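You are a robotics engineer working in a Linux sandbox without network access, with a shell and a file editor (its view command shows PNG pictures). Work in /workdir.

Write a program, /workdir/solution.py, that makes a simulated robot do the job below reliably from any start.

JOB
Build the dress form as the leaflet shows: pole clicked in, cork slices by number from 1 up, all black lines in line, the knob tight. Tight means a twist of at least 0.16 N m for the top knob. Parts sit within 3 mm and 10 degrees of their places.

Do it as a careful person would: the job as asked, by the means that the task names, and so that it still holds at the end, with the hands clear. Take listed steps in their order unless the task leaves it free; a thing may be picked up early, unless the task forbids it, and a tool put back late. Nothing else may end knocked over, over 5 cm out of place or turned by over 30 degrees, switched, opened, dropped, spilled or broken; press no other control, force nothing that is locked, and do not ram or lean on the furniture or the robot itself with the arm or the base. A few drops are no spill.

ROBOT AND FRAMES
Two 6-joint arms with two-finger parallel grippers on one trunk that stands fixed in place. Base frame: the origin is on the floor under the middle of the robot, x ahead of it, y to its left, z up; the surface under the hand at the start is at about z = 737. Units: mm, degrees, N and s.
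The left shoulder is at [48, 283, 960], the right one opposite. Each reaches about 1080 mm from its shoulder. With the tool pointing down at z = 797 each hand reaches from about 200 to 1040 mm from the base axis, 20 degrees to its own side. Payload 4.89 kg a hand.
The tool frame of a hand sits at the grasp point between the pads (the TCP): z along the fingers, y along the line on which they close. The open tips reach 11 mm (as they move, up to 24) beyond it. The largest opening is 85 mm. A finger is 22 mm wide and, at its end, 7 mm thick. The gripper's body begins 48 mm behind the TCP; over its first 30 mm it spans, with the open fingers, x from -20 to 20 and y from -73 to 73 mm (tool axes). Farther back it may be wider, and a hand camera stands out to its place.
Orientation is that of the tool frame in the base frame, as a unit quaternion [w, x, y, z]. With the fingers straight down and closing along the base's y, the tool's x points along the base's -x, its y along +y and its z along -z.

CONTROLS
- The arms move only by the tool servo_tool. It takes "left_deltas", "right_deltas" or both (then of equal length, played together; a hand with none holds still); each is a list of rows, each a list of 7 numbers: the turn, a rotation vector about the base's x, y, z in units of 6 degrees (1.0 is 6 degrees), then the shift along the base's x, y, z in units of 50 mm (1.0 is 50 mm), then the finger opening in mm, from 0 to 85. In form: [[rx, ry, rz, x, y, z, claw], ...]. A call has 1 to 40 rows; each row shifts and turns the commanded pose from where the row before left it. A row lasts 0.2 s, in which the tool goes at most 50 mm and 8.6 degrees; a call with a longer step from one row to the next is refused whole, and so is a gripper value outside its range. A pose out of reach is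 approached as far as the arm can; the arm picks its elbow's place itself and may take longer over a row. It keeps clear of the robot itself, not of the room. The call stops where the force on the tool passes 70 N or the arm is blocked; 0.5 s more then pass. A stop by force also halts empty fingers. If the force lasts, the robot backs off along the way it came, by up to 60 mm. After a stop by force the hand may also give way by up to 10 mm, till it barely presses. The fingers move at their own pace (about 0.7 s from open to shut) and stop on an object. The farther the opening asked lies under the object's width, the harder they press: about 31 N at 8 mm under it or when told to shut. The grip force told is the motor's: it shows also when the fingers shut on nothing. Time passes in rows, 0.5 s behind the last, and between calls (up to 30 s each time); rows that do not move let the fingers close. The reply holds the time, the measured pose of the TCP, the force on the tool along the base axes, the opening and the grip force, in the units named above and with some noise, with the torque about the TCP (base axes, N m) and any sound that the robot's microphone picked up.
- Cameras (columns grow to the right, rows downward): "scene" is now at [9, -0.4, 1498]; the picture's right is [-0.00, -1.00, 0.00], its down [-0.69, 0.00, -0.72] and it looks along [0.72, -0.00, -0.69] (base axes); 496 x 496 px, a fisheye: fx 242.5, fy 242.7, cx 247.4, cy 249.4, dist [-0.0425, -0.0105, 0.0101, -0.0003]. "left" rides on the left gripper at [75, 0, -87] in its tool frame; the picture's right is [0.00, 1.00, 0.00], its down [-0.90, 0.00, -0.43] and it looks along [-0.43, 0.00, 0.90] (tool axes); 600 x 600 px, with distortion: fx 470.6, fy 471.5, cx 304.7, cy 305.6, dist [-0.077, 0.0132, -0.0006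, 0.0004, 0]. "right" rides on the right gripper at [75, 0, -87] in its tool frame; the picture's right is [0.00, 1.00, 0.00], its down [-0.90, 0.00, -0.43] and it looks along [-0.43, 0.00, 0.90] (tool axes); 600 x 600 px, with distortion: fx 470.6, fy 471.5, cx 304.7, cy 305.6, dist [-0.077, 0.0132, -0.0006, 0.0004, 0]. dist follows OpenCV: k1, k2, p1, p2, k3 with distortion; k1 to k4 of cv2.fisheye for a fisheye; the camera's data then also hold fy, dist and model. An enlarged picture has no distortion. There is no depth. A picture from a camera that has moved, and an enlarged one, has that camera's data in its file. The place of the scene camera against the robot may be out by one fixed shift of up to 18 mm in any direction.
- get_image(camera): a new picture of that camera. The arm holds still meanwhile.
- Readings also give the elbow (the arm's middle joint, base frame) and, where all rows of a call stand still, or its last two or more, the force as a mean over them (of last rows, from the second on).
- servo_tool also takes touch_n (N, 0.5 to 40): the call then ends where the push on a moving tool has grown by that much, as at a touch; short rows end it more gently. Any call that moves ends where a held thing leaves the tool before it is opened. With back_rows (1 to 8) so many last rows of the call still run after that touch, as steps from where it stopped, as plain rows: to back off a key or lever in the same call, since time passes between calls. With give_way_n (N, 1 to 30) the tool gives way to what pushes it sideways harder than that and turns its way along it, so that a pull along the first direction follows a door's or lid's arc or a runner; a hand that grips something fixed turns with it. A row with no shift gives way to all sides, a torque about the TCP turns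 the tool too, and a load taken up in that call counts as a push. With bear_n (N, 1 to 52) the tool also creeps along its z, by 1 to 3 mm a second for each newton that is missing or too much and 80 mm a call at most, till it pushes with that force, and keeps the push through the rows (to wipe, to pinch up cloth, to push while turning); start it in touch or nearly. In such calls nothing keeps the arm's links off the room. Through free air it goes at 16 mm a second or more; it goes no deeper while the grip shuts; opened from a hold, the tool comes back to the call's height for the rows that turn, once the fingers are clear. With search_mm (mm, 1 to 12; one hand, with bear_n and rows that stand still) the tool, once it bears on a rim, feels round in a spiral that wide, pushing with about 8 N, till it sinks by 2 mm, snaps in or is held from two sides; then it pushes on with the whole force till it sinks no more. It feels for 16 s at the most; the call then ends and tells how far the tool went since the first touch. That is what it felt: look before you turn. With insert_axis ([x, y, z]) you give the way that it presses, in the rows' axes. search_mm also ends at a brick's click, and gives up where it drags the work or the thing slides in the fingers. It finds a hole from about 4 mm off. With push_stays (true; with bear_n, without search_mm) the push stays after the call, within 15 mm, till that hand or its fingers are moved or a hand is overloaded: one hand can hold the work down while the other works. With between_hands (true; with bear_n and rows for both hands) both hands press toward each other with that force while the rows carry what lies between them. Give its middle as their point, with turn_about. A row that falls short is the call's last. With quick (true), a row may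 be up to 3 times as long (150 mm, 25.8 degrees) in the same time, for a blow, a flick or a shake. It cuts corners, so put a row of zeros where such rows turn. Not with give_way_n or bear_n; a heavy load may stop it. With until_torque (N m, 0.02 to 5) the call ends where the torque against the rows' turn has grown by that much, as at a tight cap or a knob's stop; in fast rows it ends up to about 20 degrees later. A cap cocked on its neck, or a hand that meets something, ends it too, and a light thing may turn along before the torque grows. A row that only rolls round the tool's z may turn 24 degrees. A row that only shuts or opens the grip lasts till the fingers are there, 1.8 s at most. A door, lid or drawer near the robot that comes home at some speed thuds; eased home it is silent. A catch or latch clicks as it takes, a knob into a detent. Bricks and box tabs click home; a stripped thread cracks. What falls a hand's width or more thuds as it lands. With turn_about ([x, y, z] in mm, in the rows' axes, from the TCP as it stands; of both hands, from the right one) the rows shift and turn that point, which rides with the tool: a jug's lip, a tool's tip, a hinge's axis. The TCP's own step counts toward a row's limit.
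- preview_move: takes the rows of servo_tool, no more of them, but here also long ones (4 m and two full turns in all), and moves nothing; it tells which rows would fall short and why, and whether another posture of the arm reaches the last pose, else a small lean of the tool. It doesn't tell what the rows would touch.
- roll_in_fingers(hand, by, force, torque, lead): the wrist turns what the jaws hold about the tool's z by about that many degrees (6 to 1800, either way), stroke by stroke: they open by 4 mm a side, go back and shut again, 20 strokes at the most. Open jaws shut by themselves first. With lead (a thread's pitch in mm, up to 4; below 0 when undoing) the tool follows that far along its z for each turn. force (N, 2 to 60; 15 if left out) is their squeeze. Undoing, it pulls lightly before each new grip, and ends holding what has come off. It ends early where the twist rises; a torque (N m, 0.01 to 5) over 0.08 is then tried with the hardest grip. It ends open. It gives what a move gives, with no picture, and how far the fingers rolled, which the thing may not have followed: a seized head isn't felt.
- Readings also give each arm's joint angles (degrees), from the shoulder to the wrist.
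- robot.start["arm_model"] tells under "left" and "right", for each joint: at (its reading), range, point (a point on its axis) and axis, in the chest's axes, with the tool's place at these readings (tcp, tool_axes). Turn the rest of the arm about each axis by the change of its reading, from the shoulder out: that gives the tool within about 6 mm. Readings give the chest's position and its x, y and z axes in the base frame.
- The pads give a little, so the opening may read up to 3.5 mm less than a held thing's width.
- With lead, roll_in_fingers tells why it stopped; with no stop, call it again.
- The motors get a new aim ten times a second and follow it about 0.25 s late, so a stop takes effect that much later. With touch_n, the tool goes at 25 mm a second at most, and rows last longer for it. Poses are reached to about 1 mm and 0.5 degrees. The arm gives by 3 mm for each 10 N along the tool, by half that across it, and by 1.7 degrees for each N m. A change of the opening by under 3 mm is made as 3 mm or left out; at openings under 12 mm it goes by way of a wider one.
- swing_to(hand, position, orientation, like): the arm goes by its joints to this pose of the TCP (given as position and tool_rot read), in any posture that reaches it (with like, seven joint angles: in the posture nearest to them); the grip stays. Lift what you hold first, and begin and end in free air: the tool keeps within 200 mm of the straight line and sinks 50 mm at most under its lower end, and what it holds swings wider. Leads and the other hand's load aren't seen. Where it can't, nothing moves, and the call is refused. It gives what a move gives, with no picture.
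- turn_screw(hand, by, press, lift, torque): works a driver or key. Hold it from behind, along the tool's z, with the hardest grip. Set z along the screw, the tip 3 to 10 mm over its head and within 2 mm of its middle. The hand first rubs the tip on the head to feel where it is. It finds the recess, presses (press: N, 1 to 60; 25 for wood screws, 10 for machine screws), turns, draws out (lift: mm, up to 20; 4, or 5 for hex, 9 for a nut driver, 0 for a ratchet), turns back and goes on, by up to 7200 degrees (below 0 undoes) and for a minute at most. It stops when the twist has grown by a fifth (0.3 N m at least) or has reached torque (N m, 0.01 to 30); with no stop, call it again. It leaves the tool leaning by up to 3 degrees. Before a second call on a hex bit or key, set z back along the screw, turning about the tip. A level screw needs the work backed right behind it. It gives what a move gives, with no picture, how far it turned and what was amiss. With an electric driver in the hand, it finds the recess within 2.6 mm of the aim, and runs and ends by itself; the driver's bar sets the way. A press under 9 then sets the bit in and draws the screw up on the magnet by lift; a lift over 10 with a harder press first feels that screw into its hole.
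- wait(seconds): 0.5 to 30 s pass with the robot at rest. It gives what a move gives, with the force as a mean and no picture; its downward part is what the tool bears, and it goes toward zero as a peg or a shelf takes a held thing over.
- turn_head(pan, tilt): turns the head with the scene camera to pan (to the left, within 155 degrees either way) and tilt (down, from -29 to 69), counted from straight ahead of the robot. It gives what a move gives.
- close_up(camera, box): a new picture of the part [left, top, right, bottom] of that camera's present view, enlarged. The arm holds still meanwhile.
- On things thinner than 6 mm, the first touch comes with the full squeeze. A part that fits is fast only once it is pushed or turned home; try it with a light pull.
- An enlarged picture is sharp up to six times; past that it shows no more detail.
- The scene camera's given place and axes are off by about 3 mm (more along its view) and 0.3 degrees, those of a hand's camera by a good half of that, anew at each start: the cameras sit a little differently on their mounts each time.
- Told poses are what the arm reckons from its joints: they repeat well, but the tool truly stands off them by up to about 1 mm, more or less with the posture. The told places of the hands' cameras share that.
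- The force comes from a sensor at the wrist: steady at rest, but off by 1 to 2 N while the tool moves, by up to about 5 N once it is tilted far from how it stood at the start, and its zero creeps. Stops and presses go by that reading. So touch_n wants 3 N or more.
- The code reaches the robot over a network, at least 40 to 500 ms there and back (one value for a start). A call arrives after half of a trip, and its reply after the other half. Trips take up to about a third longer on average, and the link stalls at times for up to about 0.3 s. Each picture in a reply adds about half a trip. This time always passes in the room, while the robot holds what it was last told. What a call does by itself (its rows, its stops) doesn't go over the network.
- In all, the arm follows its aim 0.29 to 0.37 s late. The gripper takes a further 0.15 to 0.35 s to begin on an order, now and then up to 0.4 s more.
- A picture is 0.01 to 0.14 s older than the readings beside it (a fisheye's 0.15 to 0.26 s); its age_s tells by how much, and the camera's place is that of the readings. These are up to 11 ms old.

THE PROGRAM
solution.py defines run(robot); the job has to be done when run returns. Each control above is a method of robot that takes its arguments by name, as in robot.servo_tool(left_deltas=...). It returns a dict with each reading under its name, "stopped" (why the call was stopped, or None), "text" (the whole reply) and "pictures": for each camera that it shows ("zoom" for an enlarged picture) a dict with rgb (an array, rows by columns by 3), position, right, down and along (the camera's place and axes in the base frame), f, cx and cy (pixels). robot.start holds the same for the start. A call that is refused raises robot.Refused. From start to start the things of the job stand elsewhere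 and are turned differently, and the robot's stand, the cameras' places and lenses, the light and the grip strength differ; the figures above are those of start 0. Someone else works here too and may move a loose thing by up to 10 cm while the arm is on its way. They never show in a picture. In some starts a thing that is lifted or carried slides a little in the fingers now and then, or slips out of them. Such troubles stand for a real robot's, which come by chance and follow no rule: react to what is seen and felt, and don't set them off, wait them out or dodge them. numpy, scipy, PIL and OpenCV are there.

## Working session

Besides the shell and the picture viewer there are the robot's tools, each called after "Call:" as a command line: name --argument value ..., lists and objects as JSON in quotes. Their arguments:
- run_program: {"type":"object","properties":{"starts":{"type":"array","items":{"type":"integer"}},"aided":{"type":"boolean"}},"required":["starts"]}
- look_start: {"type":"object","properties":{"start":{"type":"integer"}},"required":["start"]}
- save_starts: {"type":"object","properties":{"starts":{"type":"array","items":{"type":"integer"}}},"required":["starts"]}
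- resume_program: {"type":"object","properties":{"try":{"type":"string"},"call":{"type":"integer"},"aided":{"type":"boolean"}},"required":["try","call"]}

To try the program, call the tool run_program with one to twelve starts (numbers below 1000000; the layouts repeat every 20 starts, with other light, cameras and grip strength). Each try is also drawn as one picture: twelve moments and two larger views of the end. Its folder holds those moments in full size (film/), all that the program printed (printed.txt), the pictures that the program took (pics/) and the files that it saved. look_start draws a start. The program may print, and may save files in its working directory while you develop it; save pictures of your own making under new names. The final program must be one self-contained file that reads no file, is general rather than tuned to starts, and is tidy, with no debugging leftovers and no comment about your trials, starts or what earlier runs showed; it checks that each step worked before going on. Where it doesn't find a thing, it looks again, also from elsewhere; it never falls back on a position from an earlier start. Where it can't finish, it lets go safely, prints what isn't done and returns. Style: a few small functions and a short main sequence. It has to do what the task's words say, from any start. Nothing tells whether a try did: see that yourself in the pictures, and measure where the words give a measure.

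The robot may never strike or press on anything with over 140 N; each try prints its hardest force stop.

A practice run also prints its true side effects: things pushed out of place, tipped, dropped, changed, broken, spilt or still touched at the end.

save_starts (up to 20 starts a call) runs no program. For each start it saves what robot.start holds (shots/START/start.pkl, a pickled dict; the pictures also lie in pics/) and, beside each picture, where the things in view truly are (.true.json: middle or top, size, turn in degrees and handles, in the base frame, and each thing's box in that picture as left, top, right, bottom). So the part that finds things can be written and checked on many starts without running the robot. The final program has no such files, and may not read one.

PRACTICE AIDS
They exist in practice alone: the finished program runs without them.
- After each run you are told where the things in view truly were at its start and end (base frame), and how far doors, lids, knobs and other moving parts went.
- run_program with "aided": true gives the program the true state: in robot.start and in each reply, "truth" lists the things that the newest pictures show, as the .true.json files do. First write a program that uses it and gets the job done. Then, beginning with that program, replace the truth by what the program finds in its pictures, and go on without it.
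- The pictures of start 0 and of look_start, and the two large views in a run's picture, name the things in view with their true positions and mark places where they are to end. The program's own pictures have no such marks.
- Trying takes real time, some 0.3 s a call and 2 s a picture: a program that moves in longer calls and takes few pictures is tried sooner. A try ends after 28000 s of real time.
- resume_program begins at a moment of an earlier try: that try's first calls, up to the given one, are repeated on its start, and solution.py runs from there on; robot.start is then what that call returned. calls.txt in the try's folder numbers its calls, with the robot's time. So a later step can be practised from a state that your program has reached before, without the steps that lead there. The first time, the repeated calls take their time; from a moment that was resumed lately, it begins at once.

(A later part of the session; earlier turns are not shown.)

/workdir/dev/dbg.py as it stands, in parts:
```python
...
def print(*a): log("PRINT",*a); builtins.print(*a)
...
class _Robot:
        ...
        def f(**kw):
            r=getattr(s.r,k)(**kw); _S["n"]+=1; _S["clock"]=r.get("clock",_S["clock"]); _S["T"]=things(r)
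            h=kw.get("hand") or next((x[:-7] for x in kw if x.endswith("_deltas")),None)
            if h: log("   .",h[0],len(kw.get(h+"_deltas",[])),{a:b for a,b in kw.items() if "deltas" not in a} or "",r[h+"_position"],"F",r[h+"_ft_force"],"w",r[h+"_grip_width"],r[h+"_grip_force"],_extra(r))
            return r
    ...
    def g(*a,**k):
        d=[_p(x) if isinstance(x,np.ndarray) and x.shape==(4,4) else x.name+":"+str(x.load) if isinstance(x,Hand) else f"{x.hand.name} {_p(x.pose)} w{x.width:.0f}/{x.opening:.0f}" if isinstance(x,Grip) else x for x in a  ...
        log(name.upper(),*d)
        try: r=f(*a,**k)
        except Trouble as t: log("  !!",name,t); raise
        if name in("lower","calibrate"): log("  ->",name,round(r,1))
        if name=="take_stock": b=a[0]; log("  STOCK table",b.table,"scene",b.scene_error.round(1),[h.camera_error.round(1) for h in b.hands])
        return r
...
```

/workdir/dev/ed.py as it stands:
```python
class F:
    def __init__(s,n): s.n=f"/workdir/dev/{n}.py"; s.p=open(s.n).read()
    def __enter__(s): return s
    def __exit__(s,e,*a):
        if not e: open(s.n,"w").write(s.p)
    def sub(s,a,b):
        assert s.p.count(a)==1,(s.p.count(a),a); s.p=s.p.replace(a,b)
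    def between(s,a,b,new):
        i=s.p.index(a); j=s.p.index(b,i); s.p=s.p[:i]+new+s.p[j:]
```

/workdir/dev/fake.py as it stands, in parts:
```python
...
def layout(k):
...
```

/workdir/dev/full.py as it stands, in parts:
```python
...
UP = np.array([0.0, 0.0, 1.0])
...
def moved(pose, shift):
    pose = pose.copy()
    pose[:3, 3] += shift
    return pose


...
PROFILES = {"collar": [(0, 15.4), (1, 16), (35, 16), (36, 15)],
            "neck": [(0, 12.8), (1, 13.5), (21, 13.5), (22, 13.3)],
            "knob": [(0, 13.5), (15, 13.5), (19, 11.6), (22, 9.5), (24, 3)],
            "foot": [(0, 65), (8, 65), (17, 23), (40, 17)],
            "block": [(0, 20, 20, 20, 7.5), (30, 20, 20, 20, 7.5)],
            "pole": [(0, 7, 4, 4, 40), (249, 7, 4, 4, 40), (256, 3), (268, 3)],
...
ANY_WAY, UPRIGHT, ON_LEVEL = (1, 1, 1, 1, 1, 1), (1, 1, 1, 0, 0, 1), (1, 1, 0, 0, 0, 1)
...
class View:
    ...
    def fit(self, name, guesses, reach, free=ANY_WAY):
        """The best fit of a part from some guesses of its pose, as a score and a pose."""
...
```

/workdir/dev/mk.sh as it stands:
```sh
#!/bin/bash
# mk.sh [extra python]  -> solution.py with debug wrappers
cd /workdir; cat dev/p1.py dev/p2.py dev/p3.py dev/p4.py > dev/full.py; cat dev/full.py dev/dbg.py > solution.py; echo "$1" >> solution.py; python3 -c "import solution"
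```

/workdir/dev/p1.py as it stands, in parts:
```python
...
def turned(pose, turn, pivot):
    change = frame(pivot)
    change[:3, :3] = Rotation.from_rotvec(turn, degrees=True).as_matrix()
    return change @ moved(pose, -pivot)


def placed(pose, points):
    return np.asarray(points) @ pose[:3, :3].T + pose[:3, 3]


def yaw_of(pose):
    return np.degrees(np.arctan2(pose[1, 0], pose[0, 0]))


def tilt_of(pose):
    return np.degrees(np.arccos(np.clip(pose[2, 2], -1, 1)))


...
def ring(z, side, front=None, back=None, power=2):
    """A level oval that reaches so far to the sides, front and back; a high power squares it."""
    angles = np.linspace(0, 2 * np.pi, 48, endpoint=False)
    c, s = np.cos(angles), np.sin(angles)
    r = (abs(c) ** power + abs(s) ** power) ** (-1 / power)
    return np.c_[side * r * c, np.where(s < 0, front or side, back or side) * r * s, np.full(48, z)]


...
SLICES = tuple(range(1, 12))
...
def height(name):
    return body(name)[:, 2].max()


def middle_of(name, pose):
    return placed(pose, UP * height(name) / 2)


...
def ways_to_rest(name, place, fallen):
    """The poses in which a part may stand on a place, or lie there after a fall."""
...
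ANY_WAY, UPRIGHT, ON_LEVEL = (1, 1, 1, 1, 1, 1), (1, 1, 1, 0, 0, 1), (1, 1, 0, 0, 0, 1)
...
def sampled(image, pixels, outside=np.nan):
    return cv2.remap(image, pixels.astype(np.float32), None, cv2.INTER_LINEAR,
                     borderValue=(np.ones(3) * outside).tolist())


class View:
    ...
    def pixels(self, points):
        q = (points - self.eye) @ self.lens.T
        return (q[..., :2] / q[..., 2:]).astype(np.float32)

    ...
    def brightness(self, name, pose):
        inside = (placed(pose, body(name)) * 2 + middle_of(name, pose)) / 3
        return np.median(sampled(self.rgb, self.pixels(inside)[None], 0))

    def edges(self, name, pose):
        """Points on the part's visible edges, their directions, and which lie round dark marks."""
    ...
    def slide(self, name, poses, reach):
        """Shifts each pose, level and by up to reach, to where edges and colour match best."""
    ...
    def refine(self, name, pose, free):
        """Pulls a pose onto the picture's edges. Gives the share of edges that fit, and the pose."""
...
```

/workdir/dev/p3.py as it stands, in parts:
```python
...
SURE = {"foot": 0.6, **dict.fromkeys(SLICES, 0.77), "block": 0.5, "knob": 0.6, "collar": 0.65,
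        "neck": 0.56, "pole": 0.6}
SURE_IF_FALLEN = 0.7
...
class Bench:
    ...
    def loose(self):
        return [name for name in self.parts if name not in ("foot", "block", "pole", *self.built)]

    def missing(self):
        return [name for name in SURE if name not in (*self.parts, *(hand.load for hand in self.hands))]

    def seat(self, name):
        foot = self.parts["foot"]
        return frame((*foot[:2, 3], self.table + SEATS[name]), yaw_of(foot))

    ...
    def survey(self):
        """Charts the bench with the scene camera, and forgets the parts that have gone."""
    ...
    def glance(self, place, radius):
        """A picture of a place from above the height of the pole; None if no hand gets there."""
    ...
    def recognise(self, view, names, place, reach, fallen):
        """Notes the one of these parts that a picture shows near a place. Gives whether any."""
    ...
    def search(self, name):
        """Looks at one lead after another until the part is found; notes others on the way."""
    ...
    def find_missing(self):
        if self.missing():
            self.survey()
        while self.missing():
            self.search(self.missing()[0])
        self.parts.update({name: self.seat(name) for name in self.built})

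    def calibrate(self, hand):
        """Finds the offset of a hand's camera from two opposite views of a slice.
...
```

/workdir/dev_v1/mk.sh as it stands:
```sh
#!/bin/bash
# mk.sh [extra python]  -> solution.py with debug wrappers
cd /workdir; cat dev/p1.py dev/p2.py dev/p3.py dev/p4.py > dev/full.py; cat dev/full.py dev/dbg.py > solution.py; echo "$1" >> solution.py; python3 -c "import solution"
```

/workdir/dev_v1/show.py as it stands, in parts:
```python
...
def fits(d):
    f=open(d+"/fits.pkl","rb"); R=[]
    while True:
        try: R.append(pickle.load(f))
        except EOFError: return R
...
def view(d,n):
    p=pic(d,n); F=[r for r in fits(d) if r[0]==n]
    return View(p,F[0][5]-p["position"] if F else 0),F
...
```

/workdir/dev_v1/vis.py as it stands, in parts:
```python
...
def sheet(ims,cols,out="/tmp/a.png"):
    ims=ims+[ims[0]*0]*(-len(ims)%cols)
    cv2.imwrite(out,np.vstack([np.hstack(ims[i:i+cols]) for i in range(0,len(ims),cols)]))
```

Call:
run_program --starts '[3,5,6,7,9,11]' --aided true

```text
start 3: the program ran to its end; ended at 477 s after 236 calls; force stops 0; side effects: none; picture: runs/015_start3/film.png
truly, at the start (base frame, mm): form foot middle [794.0, -80.0, 763.0], turned -96.0 degrees; wooden collar middle [816.0, 385.0, 761.0], turned 18.0 degrees; cork slice middle [770.0, -243.0, 761.0], turned -87.0 degrees; cork slice middle [911.0, 282.0, 761.0], turned 58.0 degrees; cork slice middle [610.0, -361.0, 761.0], turned -10.0 degrees; cork slice middle [620.0, 49.0, 761.0], turned -39.0 degrees; cork slice middle [629.0, 279.0, 761.0], turned 99.0 degrees; cork slice middle [638.0, -212.0, 761.0], turned 63.0 degrees; cork slice middle [712.0, -384.0, 761.0], turned 100.0 degrees; cork slice middle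 [765.0, 73.0, 761.0], turned -90.0 degrees; cork slice middle [871.0, -250.0, 761.0], turned -83.0 degrees; cork slice middle [775.0, 205.0, 761.0], turned -98.0 degrees; cork slice middle [878.0, 67.0, 761.0], turned -87.0 degrees; neck piece middle [671.0, 349.0, 754.0], turned 90.0 degrees; flat pole middle [868.0, -439.0, 887.0], turned -93.0 degrees; top knob middle [682.0, -468.0, 765.0], turned 29.0 degrees
truly, at the end (base frame, mm): form foot middle [794.0, -80.0, 763.0], turned -96.0 degrees; wooden collar middle [816.0, 385.0, 761.0], turned 18.0 degrees; cork slice middle [770.0, -243.0, 761.0], turned -87.0 degrees; cork slice middle [911.0, 282.0, 761.0], turned 58.0 degrees; cork slice middle [610.0, -361.0, 761.0], turned -10.0 degrees; cork slice middle [620.0, 49.0, 761.0], turned -39.0 degrees; cork slice middle [629.0, 279.0, 761.0], turned 99.0 degrees; cork slice middle [638.0, -212.0, 761.0], turned 63.0 degrees; cork slice middle [712.0, -384.0, 761.0], turned 100.0 degrees; cork slice middle [765.0, 73.0, 761.0], turned -90.0 degrees; cork slice middle [892.0, -249.0, 761.0], turned -99.0 degrees; cork slice middle [775.0, 205.0, 761.0], turned -98.0 degrees; cork slice middle [878.0, 67.0, 761.0], turned -87.0 degrees; neck piece middle [671.0, 349.0, 754.0], turned 90.0 degrees; flat pole middle [871.0, -170.0, 756.0], turned 168.0 degrees; top knob middle [682.0, -468.0, 765.0], turned 29.0 degrees
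Trouble with the pole: it slipped out of the fingers.
Trouble with the pole: the pole does not click in.
Trouble with the pole: the fingers missed the pole.
Trouble with the pole: the pole does not click in.
Trouble with the pole: the fingers missed the pole.
Trouble with the pole: the pole does not click in.
Trouble with the pole: the fingers missed the pole.
Trouble with the pole: the pole does not click in.
Trouble with the pole: the fingers missed the pole.
Trouble with the pole: the pole does not click in.
Trouble with the pole: the fingers missed the pole.
Trouble with the pole: the pole does not click in.
Trouble with the pole: the fingers missed the pole.
Trouble with the pole: the pole does not click in.
Trouble with the pole: the fingers missed the pole.
Trouble with the pole: the pole does not click in.
Stopped because the pole could not be mounted. Not on the form: the pole, the collar, slice 1, slice 2, slice 3, slice 4, slice 5, slice 6, slice 7, slice 8, slice 9, slice 10, slice 11, the neck, the knob.

start 5: the program ran to its end; ended at 405 s after 232 calls; force stops 0; side effects: none; picture: runs/015_start5/film.png
truly, at the start (base frame, mm): form foot middle [769.0, 48.0, 761.0], turned -85.0 degrees; wooden collar middle [721.0, 497.0, 758.0], turned 121.0 degrees; cork slice middle [781.0, -101.0, 758.0], turned -83.0 degrees; cork slice middle [883.0, 410.0, 758.0], turned 45.0 degrees; cork slice middle [628.0, -250.0, 758.0], turned 88.0 degrees; cork slice middle [625.0, 171.0, 758.0], turned -94.0 degrees; cork slice middle [629.0, 274.0, 758.0], turned 10.0 degrees; cork slice middle [631.0, -91.0, 758.0], turned -24.0 degrees; cork slice middle [778.0, -217.0, 758.0], turned -137.0 degrees; cork slice middle [756.0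, 214.0, 758.0], turned -87.0 degrees; cork slice middle [882.0, -101.0, 758.0], turned -79.0 degrees; cork slice middle [758.0, 346.0, 758.0], turned -95.0 degrees; cork slice middle [869.0, 215.0, 758.0], turned -84.0 degrees; neck piece middle [794.0, 469.0, 761.0], turned -136.0 degrees; flat pole middle [891.0, -290.0, 885.0], turned -89.0 degrees; top knob middle [696.0, -265.0, 762.0], turned -118.0 degrees
truly, at the end (base frame, mm): form foot middle [769.0, 48.0, 761.0], turned -85.0 degrees; wooden collar middle [721.0, 497.0, 758.0], turned 121.0 degrees; cork slice middle [781.0, -101.0, 758.0], turned -83.0 degrees; cork slice middle [883.0, 410.0, 758.0], turned 45.0 degrees; cork slice middle [628.0, -251.0, 758.0], turned 88.0 degrees; cork slice middle [625.0, 171.0, 758.0], turned -94.0 degrees; cork slice middle [629.0, 274.0, 758.0], turned 10.0 degrees; cork slice middle [631.0, -91.0, 758.0], turned -24.0 degrees; cork slice middle [778.0, -217.0, 758.0], turned -137.0 degrees; cork slice middle [756.0, 214.0, 758.0], turned -87.0 degrees; cork slice middle [884.0, -101.0, 758.0], turned -80.0 degrees; cork slice middle [758.0, 346.0, 758.0], turned -95.0 degrees; cork slice middle [869.0, 215.0, 758.0], turned -84.0 degrees; neck piece middle [794.0, 469.0, 761.0], turned -136.0 degrees; flat pole middle [851.0, -4.0, 755.0], turned -89.0 degrees; top knob middle [696.0, -265.0, 762.0], turned -118.0 degrees
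Trouble with the pole: it slipped out of the fingers.
Trouble with the pole: the pole does not click in.
Trouble with the pole: the fingers missed the pole.
Trouble with the pole: the pole does not click in.
Trouble with the pole: the fingers missed the pole.
Trouble with the pole: the pole does not click in.
Trouble with the pole: the fingers missed the pole.
Trouble with the pole: the pole does not click in.
Trouble with the pole: the fingers missed the pole.
Trouble with the pole: the pole does not click in.
Trouble with the pole: the fingers missed the pole.
Trouble with the pole: the pole does not click in.
Trouble with the pole: the block is not where it was expected.
Trouble with the pole: the pole does not click in.
Trouble with the pole: the fingers missed the pole.
Trouble with the pole: the pole does not click in.
Stopped because the pole could not be mounted. Not on the form: the pole, the collar, slice 1, slice 2, slice 3, slice 4, slice 5, slice 6, slice 7, slice 8, slice 9, slice 10, slice 11, the neck, the knob.

start 6: the program ran to its end; ended at 388 s after 236 calls; force stops 0; side effects: none; picture: runs/015_start6/film.png
truly, at the start (base frame, mm): form foot middle [765.0, 9.0, 751.0], turned -91.0 degrees; wooden collar middle [827.0, 410.0, 759.0], turned -24.0 degrees; cork slice middle [733.0, -143.0, 749.0], turned -90.0 degrees; cork slice middle [936.0, 366.0, 749.0], turned 32.0 degrees; cork slice middle [574.0, -261.0, 749.0], turned 44.0 degrees; cork slice middle [653.0, 166.0, 749.0], turned 26.0 degrees; cork slice middle [674.0, 280.0, 749.0], turned -50.0 degrees; cork slice middle [622.0, -133.0, 749.0], turned -90.0 degrees; cork slice middle [715.0, -274.0, 749.0], turned -104.0 degrees; cork slice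 middle [757.0, 171.0, 749.0], turned -93.0 degrees; cork slice middle [834.0, -154.0, 749.0], turned -86.0 degrees; cork slice middle [773.0, 303.0, 749.0], turned -101.0 degrees; cork slice middle [870.0, 160.0, 749.0], turned -90.0 degrees; neck piece middle [809.0, 463.0, 742.0], turned 81.0 degrees; flat pole middle [823.0, -344.0, 876.0], turned -96.0 degrees; top knob middle [661.0, -344.0, 753.0], turned 21.0 degrees
truly, at the end (base frame, mm): form foot middle [765.0, 9.0, 751.0], turned -91.0 degrees; wooden collar middle [827.0, 410.0, 759.0], turned -24.0 degrees; cork slice middle [733.0, -143.0, 749.0], turned -90.0 degrees; cork slice middle [936.0, 366.0, 749.0], turned 32.0 degrees; cork slice middle [574.0, -261.0, 749.0], turned 44.0 degrees; cork slice middle [653.0, 166.0, 749.0], turned 26.0 degrees; cork slice middle [674.0, 280.0, 749.0], turned -50.0 degrees; cork slice middle [622.0, -133.0, 749.0], turned -90.0 degrees; cork slice middle [715.0, -274.0, 749.0], turned -104.0 degrees; cork slice middle [757.0, 171.0, 749.0], turned -93.0 degrees; cork slice middle [834.0, -152.0, 749.0], turned -85.0 degrees; cork slice middle [773.0, 303.0, 749.0], turned -101.0 degrees; cork slice middle [870.0, 160.0, 749.0], turned -90.0 degrees; neck piece middle [809.0, 463.0, 742.0], turned 81.0 degrees; flat pole middle [841.0, -94.0, 761.0], turned -101.0 degrees; top knob middle [661.0, -344.0, 753.0], turned 21.0 degrees
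Trouble with the pole: it slipped out of the fingers.
Trouble with the pole: the pole does not click in.
Trouble with the pole: the fingers missed the pole.
Trouble with the pole: the pole does not click in.
Trouble with the pole: the fingers missed the pole.
Trouble with the pole: the pole does not click in.
Trouble with the pole: the fingers missed the pole.
Trouble with the pole: the pole does not click in.
Trouble with the pole: the fingers missed the pole.
Trouble with the pole: the pole does not click in.
Trouble with the pole: the fingers missed the pole.
Trouble with the pole: the pole does not click in.
Trouble with the pole: the fingers missed the pole.
Trouble with the pole: the pole does not click in.
Trouble with the pole: the fingers missed the pole.
Trouble with the pole: the pole does not click in.
Stopped because the pole could not be mounted. Not on the form: the pole, the collar, slice 1, slice 2, slice 3, slice 4, slice 5, slice 6, slice 7, slice 8, slice 9, slice 10, slice 11, the neck, the knob.

start 7: the program ran to its end; ended at 387 s after 231 calls; force stops 0; side effects: none; picture: runs/015_start7/film.png
truly, at the start (base frame, mm): form foot middle [801.0, -68.0, 766.0], turned -99.0 degrees; wooden collar middle [670.0, 340.0, 774.0], turned 28.0 degrees; cork slice middle [762.0, -228.0, 764.0], turned -88.0 degrees; cork slice middle [928.0, 283.0, 764.0], turned -27.0 degrees; cork slice middle [581.0, -338.0, 762.0], turned -47.0 degrees; cork slice middle [665.0, 60.0, 764.0], turned 167.0 degrees; cork slice middle [673.0, 208.0, 764.0], turned -66.0 degrees; cork slice middle [650.0, -221.0, 764.0], turned -88.0 degrees; cork slice middle [745.0, -378.0, 764.0], turned -64.0 degrees; cork slice middle [776.0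, 87.0, 764.0], turned -91.0 degrees; cork slice middle [863.0, -236.0, 764.0], turned -84.0 degrees; cork slice middle [789.0, 206.0, 764.0], turned 172.0 degrees; cork slice middle [889.0, 79.0, 764.0], turned -88.0 degrees; neck piece middle [747.0, 270.0, 767.0], turned 95.0 degrees; flat pole middle [857.0, -426.0, 890.0], turned -94.0 degrees; top knob middle [689.0, -450.0, 768.0], turned -94.0 degrees
truly, at the end (base frame, mm): form foot middle [801.0, -68.0, 766.0], turned -99.0 degrees; wooden collar middle [670.0, 340.0, 774.0], turned 28.0 degrees; cork slice middle [762.0, -228.0, 764.0], turned -88.0 degrees; cork slice middle [928.0, 283.0, 764.0], turned -27.0 degrees; cork slice middle [581.0, -338.0, 762.0], turned -47.0 degrees; cork slice middle [665.0, 60.0, 764.0], turned 167.0 degrees; cork slice middle [673.0, 208.0, 764.0], turned -66.0 degrees; cork slice middle [650.0, -221.0, 764.0], turned -88.0 degrees; cork slice middle [745.0, -378.0, 764.0], turned -64.0 degrees; cork slice middle [776.0, 87.0, 764.0], turned -91.0 degrees; cork slice middle [867.0, -233.0, 764.0], turned -75.0 degrees; cork slice middle [789.0, 206.0, 764.0], turned 172.0 degrees; cork slice middle [889.0, 79.0, 764.0], turned -88.0 degrees; neck piece middle [747.0, 270.0, 767.0], turned 95.0 degrees; flat pole middle [840.0, -170.0, 760.0], turned 157.0 degrees; top knob middle [689.0, -450.0, 768.0], turned -94.0 degrees
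Trouble with the pole: it slipped out of the fingers.
Trouble with the pole: the pole does not click in.
Trouble with the pole: the fingers missed the pole.
Trouble with the pole: the pole does not click in.
Trouble with the pole: the block is not where it was expected.
Trouble with the pole: the pole does not click in.
Trouble with the pole: the fingers missed the pole.
Trouble with the pole: the pole does not click in.
Trouble with the pole: the fingers missed the pole.
Trouble with the pole: the pole does not click in.
Trouble with the pole: the fingers missed the pole.
Trouble with the pole: the pole does not click in.
Trouble with the pole: the fingers missed the pole.
Trouble with the pole: the pole does not click in.
Trouble with the pole: the fingers missed the pole.
Trouble with the pole: the pole does not click in.
Stopped because the pole could not be mounted. Not on the form: the pole, the collar, slice 1, slice 2, slice 3, slice 4, slice 5, slice 6, slice 7, slice 8, slice 9, slice 10, slice 11, the neck, the knob.

start 9: the program ran to its end; ended at 373 s after 198 calls; force stops 0; side effects: none; picture: runs/015_start9/film.png
truly, at the start (base frame, mm): form foot middle [670.0, 45.0, 759.0], turned -96.0 degrees; wooden collar middle [785.0, 416.0, 767.0], turned 171.0 degrees; cork slice middle [636.0, -116.0, 757.0], turned -90.0 degrees; cork slice middle [846.0, 370.0, 757.0], turned -97.0 degrees; cork slice middle [483.0, -199.0, 757.0], turned 68.0 degrees; cork slice middle [537.0, 168.0, 757.0], turned -140.0 degrees; cork slice middle [540.0, 398.0, 757.0], turned 32.0 degrees; cork slice middle [462.0, -91.0, 754.0], turned -22.0 degrees; cork slice middle [590.0, -267.0, 757.0], turned -148.0 degrees; cork slice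 middle [660.0, 199.0, 757.0], turned -93.0 degrees; cork slice middle [736.0, -127.0, 757.0], turned -86.0 degrees; cork slice middle [690.0, 321.0, 757.0], turned 176.0 degrees; cork slice middle [773.0, 188.0, 757.0], turned -90.0 degrees; neck piece middle [703.0, 388.0, 760.0], turned -141.0 degrees; flat pole middle [725.0, -316.0, 884.0], turned -96.0 degrees; top knob middle [556.0, -335.0, 761.0], turned -96.0 degrees
truly, at the end (base frame, mm): form foot middle [670.0, 45.0, 759.0], turned -96.0 degrees; wooden collar middle [785.0, 416.0, 767.0], turned 171.0 degrees; cork slice middle [636.0, -116.0, 757.0], turned -90.0 degrees; cork slice middle [846.0, 370.0, 757.0], turned -97.0 degrees; cork slice middle [483.0, -199.0, 757.0], turned 68.0 degrees; cork slice middle [537.0, 168.0, 757.0], turned -140.0 degrees; cork slice middle [540.0, 398.0, 757.0], turned 32.0 degrees; cork slice middle [462.0, -91.0, 754.0], turned -22.0 degrees; cork slice middle [590.0, -267.0, 757.0], turned -148.0 degrees; cork slice middle [660.0, 199.0, 757.0], turned -93.0 degrees; cork slice middle [736.0, -127.0, 757.0], turned -86.0 degrees; cork slice middle [690.0, 321.0, 757.0], turned 176.0 degrees; cork slice middle [773.0, 188.0, 757.0], turned -90.0 degrees; neck piece middle [703.0, 388.0, 760.0], turned -141.0 degrees; flat pole middle [725.0, -316.0, 884.0], turned -96.0 degrees; top knob middle [556.0, -335.0, 761.0], turned -96.0 degrees
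Stopped because slice 2 is nowhere to be seen. Not on the form: the pole, the collar, slice 1, slice 2, slice 3, slice 4, slice 5, slice 6, slice 7, slice 8, slice 9, slice 10, slice 11, the neck, the knob.

start 11: the program ran to its end; ended at 329 s after 212 calls; force stops 0; side effects: none; picture: runs/015_start11/film.png
truly, at the start (base frame, mm): form foot middle [665.0, 69.0, 766.0], turned -93.0 degrees; wooden collar middle [602.0, 474.0, 773.0], turned 3.0 degrees; cork slice middle [688.0, -85.0, 763.0], turned -80.0 degrees; cork slice middle [835.0, 407.0, 760.0], turned -41.0 degrees; cork slice middle [588.0, -223.0, 763.0], turned -83.0 degrees; cork slice middle [569.0, 191.0, 763.0], turned -171.0 degrees; cork slice middle [543.0, 303.0, 763.0], turned -26.0 degrees; cork slice middle [525.0, -48.0, 763.0], turned -68.0 degrees; cork slice middle [738.0, -236.0, 763.0], turned 54.0 degrees; cork slice middle [675.0, 211.0, 763.0], turned -40.0 degrees; cork slice middle [789.0, -80.0, 763.0], turned -76.0 degrees; cork slice middle [646.0, 369.0, 763.0], turned -127.0 degrees; cork slice middle [774.0, 237.0, 763.0], turned -80.0 degrees; neck piece middle [558.0, 522.0, 756.0], turned -118.0 degrees; flat pole middle [808.0, -268.0, 890.0], turned -86.0 degrees; top knob middle [653.0, -267.0, 767.0], turned -65.0 degrees
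truly, at the end (base frame, mm): form foot middle [665.0, 69.0, 766.0], turned -93.0 degrees; wooden collar middle [602.0, 474.0, 773.0], turned 3.0 degrees; cork slice middle [688.0, -85.0, 763.0], turned -80.0 degrees; cork slice middle [835.0, 407.0, 760.0], turned -41.0 degrees; cork slice middle [588.0, -223.0, 763.0], turned -83.0 degrees; cork slice middle [569.0, 191.0, 763.0], turned -171.0 degrees; cork slice middle [543.0, 303.0, 763.0], turned -26.0 degrees; cork slice middle [525.0, -48.0, 763.0], turned -68.0 degrees; cork slice middle [738.0, -236.0, 763.0], turned 54.0 degrees; cork slice middle [675.0, 211.0, 763.0], turned -40.0 degrees; cork slice middle [794.0, -78.0, 763.0], turned -78.0 degrees; cork slice middle [646.0, 369.0, 763.0], turned -127.0 degrees; cork slice middle [774.0, 237.0, 763.0], turned -80.0 degrees; neck piece middle [558.0, 522.0, 756.0], turned -118.0 degrees; flat pole middle [746.0, -26.0, 759.0], turned -3.0 degrees; top knob middle [653.0, -267.0, 767.0], turned -65.0 degrees
Trouble with the pole: it slipped out of the fingers.
Trouble with the pole: the pole does not click in.
Trouble with the pole: the block is not where it was expected.
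Trouble with the pole: the pole does not click in.
Trouble with the pole: the fingers missed the pole.
Trouble with the pole: the pole does not click in.
Trouble with the pole: the block is not where it was expected.
Trouble with the pole: the pole does not click in.
Trouble with the pole: the fingers missed the pole.
Trouble with the pole: the pole does not click in.
Trouble with the pole: the block is not where it was expected.
Trouble with the pole: the pole does not click in.
Trouble with the pole: the fingers missed the pole.
Trouble with the pole: the pole does not click in.
Trouble with the pole: the block is not where it was expected.
Trouble with the pole: the pole does not click in.
Stopped because the pole could not be mounted. Not on the form: the pole, the collar, slice 1, slice 2, slice 3, slice 4, slice 5, slice 6, slice 7, slice 8, slice 9, slice 10, slice 11, the neck, the knob.
```

```bash
cd /workdir; grep -h "FIT [a-z_]* pin" runs/01[45]_start*/log.txt | grep -v pin_for | awk '{print $5,$7}' | sort | uniq -c | awk '{printf "%s %s x%s; ",$2,$3,$1}'; echo; grep "FIT search [0-9]" runs/015_start9/log.txt | cut -c1-150 | head -30; for s in 3 5 6; do grep -m1 "FIT press_home pin\|FIT g pin" runs/015_start$s/log.txt | cut -c1-120;  grep -m1 "FIT search pin" runs/015_start$s/log.txt | cut -c1-120; done
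```

```text
press_home 0.44 x5; press_home 0.45 x2; press_home 0.46 x1; press_home 0.47 x3; press_home 0.48 x8; press_home 0.49 x4; press_home 0.50 x5; press_home 0.51 x4; press_home 0.52 x5; press_home 0.53 x2; press_home 0.54 x1; search 0.42 x1; search 0.44 x1; search 0.45 x3; search 0.46 x1; search 0.49 x2; search 0.51 x1; search 0.53 x1; search 0.62 x1; 
 17    19    27   FIT search 9 0.96 [ 740.3 -128.3  747.5] [-85.6   0.1   0.5] moved [-7.7 -4.3 -1.7] err [-0.7 -1.7 -1.6] yaw 0.4 tilt 0.5/0
 19    26    36   FIT search 3 0.95 [ 484.5 -201.4  747.1] [67.6  0.1 -0.4] moved [-5.5 -3.4 -2.1] err [-0.7 -1.4 -1.9] yaw -0.4 tilt 0.4/0
 21    32    47   FIT search 1 0.86 [ 631.8 -117.6  747.7] [-89.3   0.2  -0.4] moved [-16.2  -7.6  -1.5] err [-2.4 -1.6 -1.3] yaw 0.7 tilt 0.5/0
 24    41    60   FIT search 8 0.96 [666.4 197.4 747.2] [-92.7   0.2   0.3] moved [-7.6 -4.6 -2. ] err [ 1.4 -1.4 -1.8] yaw 0.3 tilt 0.3/0
 26    46    71   FIT search 2 0.74 [849.9 368.5 748.4] [ -93.6    7.8 -160.1] moved [-6.1 -3.5 -6.7] err [  4.3  -0.4 -16.9] yaw 3.4 tilt 158.7/20
 26    46    74   FIT search 10 0.80 [849.7 365.8 768.6] [  88.4  -15.  -168. ] moved [-6.3 -6.2 13.4] err [155.9  46.8   4.5] yaw -87.6 tilt 160.9/0
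 29    56    83   FIT search 7 0.98 [ 591.3 -271.   746.8] [-148.1   -0.1   -0.4] moved [-12.7  -1.   -2.3] err [-0.5 -1.1 -2.1] yaw -0.1 tilt 0.4/0
 32    64    92   FIT search 11 0.94 [689.9 318.7 770.5] [ -3.6   1.2 179.9] moved [-10.1  -3.3   5.3] err [-83.3 130.5   5.5] yaw 86.4 tilt 178.8/0
 34    68    95   FIT search 4 0.92 [536.8 168.3 749.2] [-139.9   -0.4   -0.3] moved [-3.2  0.3  0. ] err [ 0.4 -0.4  0.2] yaw 0.1 tilt 0.5/0
 38    77   106   FIT search 5 0.96 [541.6 397.8 747.9] [32.  -0.2 -0.9] moved [-4.4 -2.2 -1.3] err [ 1.7 -0.3 -1.1] yaw 0.0 tilt 0.9/0
 41    82   110   FIT search 6 0.92 [464.3 -90.9 744.3] [-21.5 -13.4   5.7] moved [-7.7  1.1 -4.9] err [-0.3 -1.4 -2.1] yaw 0.5 tilt 14.5/14
 63   118   141   FIT search 2 0.86 [ 632.9 -116.9  763.7] [ 90.3   0.6 178.4] moved [-37.1  -6.9  -1.5] err [-210.3 -487.    -1.3] yaw -172.7 tilt 17
 65   120   143   FIT search 2 0.80 [ 737.5 -129.3  763.1] [ -82.3   14.6 -176.4] moved [-52.5 -19.3  -2.1] err [-110.8 -497.5   -1.8] yaw 14.7 tilt 1
 67   123   146   FIT search 2 0.82 [ 632.  -117.5  763.4] [  91.1   -0.8 -179.4] moved [82.  -7.5 -1.8] err [-211.6 -487.4   -1.6] yaw -171.9 tilt 17
 93   168   182   FIT search 2 0.84 [ 486. -199.  741.] [-113.7  -14.6 -179.7] moved [-64.   31.  -24.2] err [-363.1 -569.8  -23.7] yaw -16.7 tilt 165
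102   184   195   FIT search 2 0.90 [841.9 369.7 749.2] [-96.6  -0.1 -20.5] moved [51.9 -0.3  0. ] err [ 1.1 -0.9 -1.2] yaw 0.4 tilt 20.5/20
111   202   209   FIT search 2 0.74 [ 486.4 -198.4  751.2] [-117.5  -15.3 -166.1] moved [56.4 31.6 -4. ] err [-361.1 -570.1  -13.9] yaw -20.5 tilt 159
122   226   225   FIT search 2 0.91 [841.5 370.  748.1] [-96.7  -0.  -20.8] moved [-68.5   0.    8.9] err [ 0.7 -0.6 -2.3] yaw 0.3 tilt 20.8/20
122   226   225   FIT search 2 0.78 [842.6 368.9 760.7] [ 84.  -10.5 169.4] moved [-67.4  -1.1   5.5] err [ 0.7 -0.1 -3.6] yaw -179.0 tilt 165.1/20
 78   202   178   FIT press_home pin 0.48 [ 790.7  -80.6 1008.9] [-93.9   0.    0. ] moved [-3.2  1.8  0. ] err [-80.3  
 59   150   144   FIT search pin 0.42 [ 868.9 -435.1 1004.5] [86.1  0.   0. ] moved [4.7 6.1 0. ] err [  0.9   3.9 127. 
 77   179   163   FIT press_home pin 0.48 [ 786.7   59.4 1007.8] [-88.9   0.    0. ] moved [18.7 13.9  0. ] err [-64.3  
 57   128   129   FIT search pin 0.44 [ 899.6 -299.1 1001.5] [90.5  0.   0. ] moved [10.9 -6.5  0. ] err [  8.6  -9.1 12
 79   172   165   FIT press_home pin 0.49 [775.   10.9 994.9] [-94.3   0.    0. ] moved [13.4  4.2  0. ] err [-66.  104.
 59   123   132   FIT search pin 0.45 [ 824.4 -341.9  985.7] [84.7  0.   0. ] moved [5.8 3.1 0. ] err [  1.4   2.1 119.2
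```

```bash
cd /workdir; python3 - <<'EOF'
import sys; sys.path[:0]=["dev","."]
from show import *
ims=[]
for s,n in ((3,78),(3,59),(5,77),(5,57),(6,59),(9,26),(9,32),(9,102)):
    d=f"runs/015_start{s}"; v,F=view(d,n); f=max(F,key=lambda f:f[3])
    im=np.uint8(v.rgb[...,::-1]).copy()
    for p in v.pixels(v.edges(f[2],f[4])[0]): cv2.circle(im,(int(p[0]),int(p[1])),2,(255,255,0),-1)
    im=cv2.resize(im,(350,350),interpolation=cv2.INTER_AREA); cv2.putText(im,f"{s}:{n} {f[2]} {f[3]:.2f}",(4,16),0,.5,(0,255,255)); ims.append(im)
    if s==9: print(n,[(f[2],round(f[3],2),round(tilt_of(f[4]))) for f in F])
sheet(ims,4)
EOF
```

```text
26 [(2, np.float64(0.44), 2), (4, np.float64(0.39), 17), (5, np.float64(0.26), 2), (6, np.float64(0.27), 9), (7, np.float64(0.37), 10), (10, np.float64(0.29), 29), (11, np.float64(0.33), 0), ('block', np.float64(0.31), 0), (2, np.float64(0.74), 159), (4, np.float64(0.62), 163), (5, np.float64(0.56), 161), (6, np.float64(0.56), 177), (7, np.float64(0.61), 178), (10, np.float64(0.8), 161), (11, np.float64(0.36), 177)]
32 [(2, np.float64(0.42), 15), (4, np.float64(0.45), 14), (5, np.float64(0.47), 7), (6, np.float64(0.5), 4), (11, np.float64(0.42), 2), ('block', np.float64(0.46), 0), (2, np.float64(0.51), 176), (4, np.float64(0.56), 169), (5, np.float64(0.48), 170), (6, np.float64(0.51), 174), (11, np.float64(0.94), 179)]
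102 [(2, np.float64(0.9), 21), (2, np.float64(0.63), 165)]
```

View /tmp/a.png

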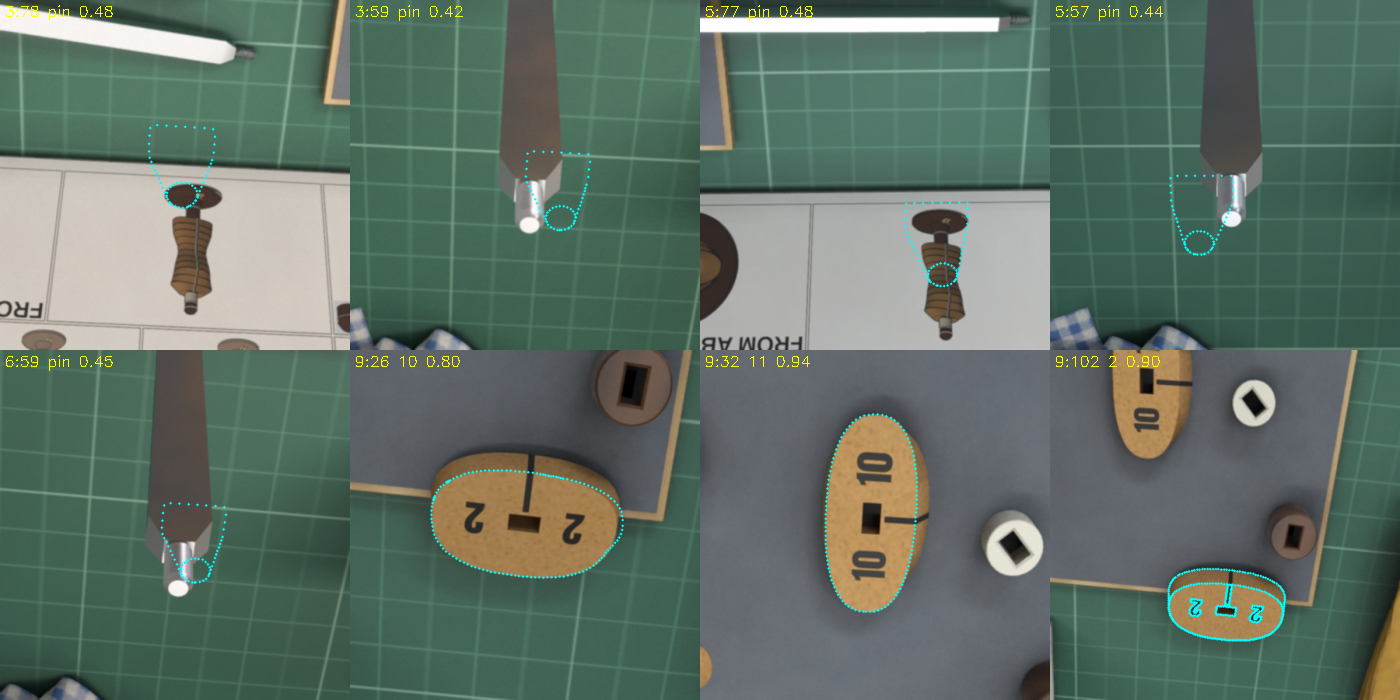

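```bash
cd /workdir; cat > /tmp/t1.py <<'EOF'
import sys,time; sys.path[:0]=["dev","."]
from show import *
import full
full.PROFILES["pole top"]=[(0,7,4,4,40),(71,7,4,4,40),(78,3),(90,3)]
ims=[]
for d in sorted(glob.glob("runs/01[45]_start*")):
    out=[]; seen=set()
    for r in fits(d):
        if r[2]=="pin" and r[1] in("search","press_home") and r[1] not in seen:
            seen.add(r[1]); v,_=view(d,r[0]); g=moved(r[6][0],UP*(19-90))
            sc,p=v.fit("pole top",[g],14,ON_LEVEL); out.append(f"{r[1]} {sc:.2f} {(p-g)[:2,3].round(0)}")
            if r[1]=="search" and len(ims)<8:
                im=np.uint8(v.rgb[...,::-1]).copy()
                for q in v.pixels(v.edges("pole top",p)[0]): cv2.circle(im,(int(q[0]),int(q[1])),2,(255,255,0),-1)
                ims.append(cv2.resize(im,(300,300),interpolation=cv2.INTER_AREA))
    print(d[5:],out)
sheet(ims,4)
EOF
python3 /tmp/t1.py; grep -h "FIT pin_for" runs/01[34]_start*/log.txt | awk '{printf "%s ",$7}'
```

```text
014_start13 ['search 0.71 [7. 1.]']
014_start15 ['search 0.80 [ 8. -0.]']
014_start16 ['search 0.74 [ 1. -0.]']
014_start17 ['search 0.79 [4. 0.]']
014_start18 ['search 0.78 [5. 0.]']
014_start8 ['search 0.76 [ 2. -0.]']
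015_start11 ['search 0.78 [4. 0.]', 'press_home 0.40 [ 6. -0.]']
015_start3 ['search 0.79 [ 4. -0.]', 'press_home 0.35 [-3.  2.]']
015_start5 ['search 0.80 [4. 0.]', 'press_home 0.30 [5. 2.]']
015_start6 ['search 0.77 [ 1. -0.]', 'press_home 0.36 [6. 4.]']
015_start7 ['search 0.76 [3. 0.]', 'press_home 0.45 [-0.  1.]']
015_start9 []
0.56 0.51 0.52 0.55 0.45 0.56 0.52 0.71 0.53 0.52 0.53 0.60 0.82 0.68 0.70 0.86 0.80 0.67 0.87 0.85 0.80 0.81 0.84 0.74 0.77 0.81 0.83 0.76 0.77 0.76 
```

```bash
cd /workdir; cat > /tmp/t2.py <<'EOF'
import sys,time; sys.path[:0]=["dev","."]
from show import *
v,F=view("runs/015_start9",26)
f=F[0]; g=f[6][0]; place=np.r_[middle_of(2,g)[:2],g[2,3]]
G=ways_to_rest(2,place,False); t=time.time(); S=v.slide(2,G,30); print("slide",time.time()-t)
for p in S[:6]:
    t=time.time(); sc,q=v.refine(2,p,ANY_WAY); print(round(yaw_of(p)),p[:3,3].round(),"->",round(sc,2),round(yaw_of(q)),q[:3,3].round(),round(tilt_of(q)),round(time.time()-t,3))
    print("    ",[ (round(v.refine(2,turned(p,p[:3,:3]@np.array(a),placed(p,UP*16)),ANY_WAY)[0],2)) for a in ((18,0,0),(-18,0,0),(0,15,0),(0,-15,0))])
EOF
python3 /tmp/t2.py | sed 's/np.float64//g'
```

```text
slide 0.09965872764587402
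-105 [846. 369. 739.] -> 0.32 -97 [845. 369. 750.] 10 0.017
     [(0.36), (0.9), (0.34), (0.32)]
90 [850. 370. 739.] -> 0.39 84 [850. 369. 745.] 12 0.021
     [(0.37), (0.4), (0.39), (0.37)]
-90 [847. 369. 739.] -> 0.38 -96 [842. 370. 749.] 8 0.02
     [(0.3), (0.9), (0.32), (0.31)]
75 [849. 369. 739.] -> 0.44 84 [848. 369. 747.] 2 0.017
     [(0.28), (0.4), (0.42), (0.4)]
-120 [841. 373. 739.] -> 0.25 -118 [842. 372. 735.] 6 0.017
     [(0.22), (0.24), (0.23), (0.24)]
-75 [842. 367. 739.] -> 0.19 -78 [844. 368. 731.] 5 0.015
     [(0.2), (0.24), (0.2), (0.19)]
```

```bash
cd /workdir/dev; python3 - <<'EOF'
from ed import F
with F("p1") as f:
    f.between('''    def brightness(self, name, pose):''','''    def edges(self, name, pose):''','''    def greys(self, points):
        return sampled(self.rgb, self.pixels(points)[None], 0).mean(2)

    def is_lookalike(self, name, pose):
        """Whether a supposed knob is the white neck piece, or a supposed underside has a number."""
        if name in SLICES and tilt_of(pose) > 90:
            greys = self.greys(placed(pose, np.outer(np.r_[-26:-12, 12:26], (1, 0, 0))))
            return greys.min() < 0.65 * greys.max()
        return name == "knob" and np.median(self.greys(placed(pose, ring(12, 8)))) > 140

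''')
    f.sub('''        best = max((self.refine(name, pose, free) for pose in starts), key=score_of)
''','''        if name in SLICES and free is ANY_WAY:
            tilts = (18, 0, 0), (-18, 0, 0), (0, 15, 0), (0, -15, 0)
            starts += [pose @ turned(np.eye(4), tilt, 16 * UP) for pose, tilt in product(starts[:-1], tilts)]
        best = max((self.refine(name, pose, free) for pose in starts), key=score_of)
''')
    f.sub('''            "pin": [''','''            "pole top": [(0, 7, 4, 4, 40), (71, 7, 4, 4, 40), (78, 3), (90, 3)],
            "pin": [''')
with F("p3") as f:
    f.between('''        guess = moved(pole, UP * (height("pole") - height("pin")))''','''    def recognise(''','''        guess = moved(pole, UP * (height("pole") - height("pole top")))
        view = self.glance(placed(guess, 70 * UP), 48)
        score, top = view.fit("pole top", [guess], 14, ON_LEVEL) if view else (0, None)
        return placed(top, UP * height("pole top")) if score > 0.56 else None

''')
EOF
grep -n "def edges" -B14 p1.py | head -30; grep -n "def recognise" -B8 -A12 p3.py
```

```text
233-    def scale(self, point):
234-        """Pixels to the millimetre at a point."""
235-        return self.f / ((point - self.eye) @ self.lens[2])
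236-
237-    def greys(self, points):
238-        return sampled(self.rgb, self.pixels(points)[None], 0).mean(2)
239-
240-    def is_lookalike(self, name, pose):
241-        """Whether a supposed knob is the white neck piece, or a supposed underside has a number."""
242-        if name in SLICES and tilt_of(pose) > 90:
243-            greys = self.greys(placed(pose, np.outer(np.r_[-26:-12, 12:26], (1, 0, 0))))
244-            return greys.min() < 0.65 * greys.max()
245-        return name == "knob" and np.median(self.greys(placed(pose, ring(12, 8)))) > 140
246-
247:    def edges(self, name, pose):
259-
260-    def pin_of(self, pole):
261-        """Where the pin's top is if the pole stands about in this pose; else None."""
262-        guess = moved(pole, UP * (height("pole") - height("pole top")))
263-        view = self.glance(placed(guess, 70 * UP), 48)
264-        score, top = view.fit("pole top", [guess], 14, ON_LEVEL) if view else (0, None)
265-        return placed(top, UP * height("pole top")) if score > 0.56 else None
266-
267:    def recognise(self, view, names, place, reach, fallen):
268-        """Notes the one of these parts that a picture shows near a place. Gives whether any."""
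269-        fits = [(*view.fit(name, ways_to_rest(name, place, fallen), reach, freedom(name)), name) for name in names]
270-        score, pose, name = max(fits, key=score_of)
271-        gaps = [np.linalg.norm(middle_of(name, pose) - middle_of(*part)) for part in self.parts.items()]
272-        new = min(gaps, default=np.inf) > (30 if fallen and name in SLICES else 14)
273-        too_light = name == "knob" and view.brightness(name, pose) > 140  # that is the neck piece
274-        if new and not too_light and score > max(SURE[name], SURE_IF_FALLEN * fallen):
275-            self.parts[name] = self.settled(name, pose)
276-        return name in self.parts
277-
278-    def search(self, name):
279-        """Looks at one lead after another until the part is found; notes others on the way."""
```

```bash
cd /workdir/dev; python3 - <<'EOF'
from ed import F
with F("p3") as f:
    f.sub('''        too_light = name == "knob" and view.brightness(name, pose) > 140  # that is the neck piece
        if new and not too_light and score > max(SURE[name], SURE_IF_FALLEN * fallen):''','''        if new and score > max(SURE[name], SURE_IF_FALLEN * fallen) and not view.is_lookalike(name, pose):''')
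    f.between('''    def find_missing(self):''','''    def calibrate(''','''    def find_missing(self, again=True):
        """Finds all missing parts. If one eludes it, it looks for every loose part anew."""
        try:
            if self.missing():
                self.survey()
            while self.missing():
                self.search(self.missing()[0])
        except Trouble:
            if not again:
                raise
            for name in self.loose():
                del self.parts[name]
            self.find_missing(again=False)
        self.parts.update({name: self.seat(name) for name in self.built})

''')
    f.sub('''            spot = place[:2] - (25, 0) + short''','''            spot = self.dice.normal(place[:2] - (25, 0), 8) + short''')
EOF
cd ..; rm -f dev/lay/9.pkl; dev/mk.sh "$(cat dev/force.py)
DROP.update({'pole':[2],'collar':[3]}); FLIP.add(1); NOPUSH.append(1); LAST[0]=1"; python3 - <<'EOF'
import sys; sys.path[:0]=['dev','.']; import fake
for k in (3,5,6,7,11): print(k,len(fake.layout(k)[1]))
from show import *
for n in (26,32):
    v,F=view("runs/015_start9",n); g=F[0][6][0]; place=np.r_[middle_of(2,g)[:2],g[2,3]]
    print([(k,round(float(v.fit(k,ways_to_rest(k,place,False),30)[0]),2)) for k in (1,2,3,10,11)], [v.is_lookalike(f[2],f[4]) for f in F if tilt_of(f[4])>90])
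EOF
```

```text
3 16
5 16
6 16
7 16
11 16Traceback (most recent call last):
  File "<stdin>", line 6, in <module>
TypeError: <lambda>() takes 1 positional argument but 2 were given
```

```bash
cd /workdir; python3 - <<'EOF'
import sys; sys.path[:0]=['dev','.']
from show import *
for n in (26,32):
    v,F=view("runs/015_start9",n); g=F[0][6][0]; place=np.r_[middle_of(2,g)[:2],g[2,3]]
    print([(k,round(float(v.fit(k,ways_to_rest(k,place,False),30)[0]),2)) for k in (1,2,3,10,11)], [bool(v.is_lookalike(f[2],f[4])) for f in F if tilt_of(f[4])>90])
EOF
```

```text
[(1, 0.58), (2, 0.9), (3, 0.47), (10, 0.32), (11, 0.33)] [True, True, False, True, True, True, True]
[(1, 0.47), (2, 0.42), (3, 0.47), (10, 0.91), (11, 0.43)] [True, True, True, True, True]
```

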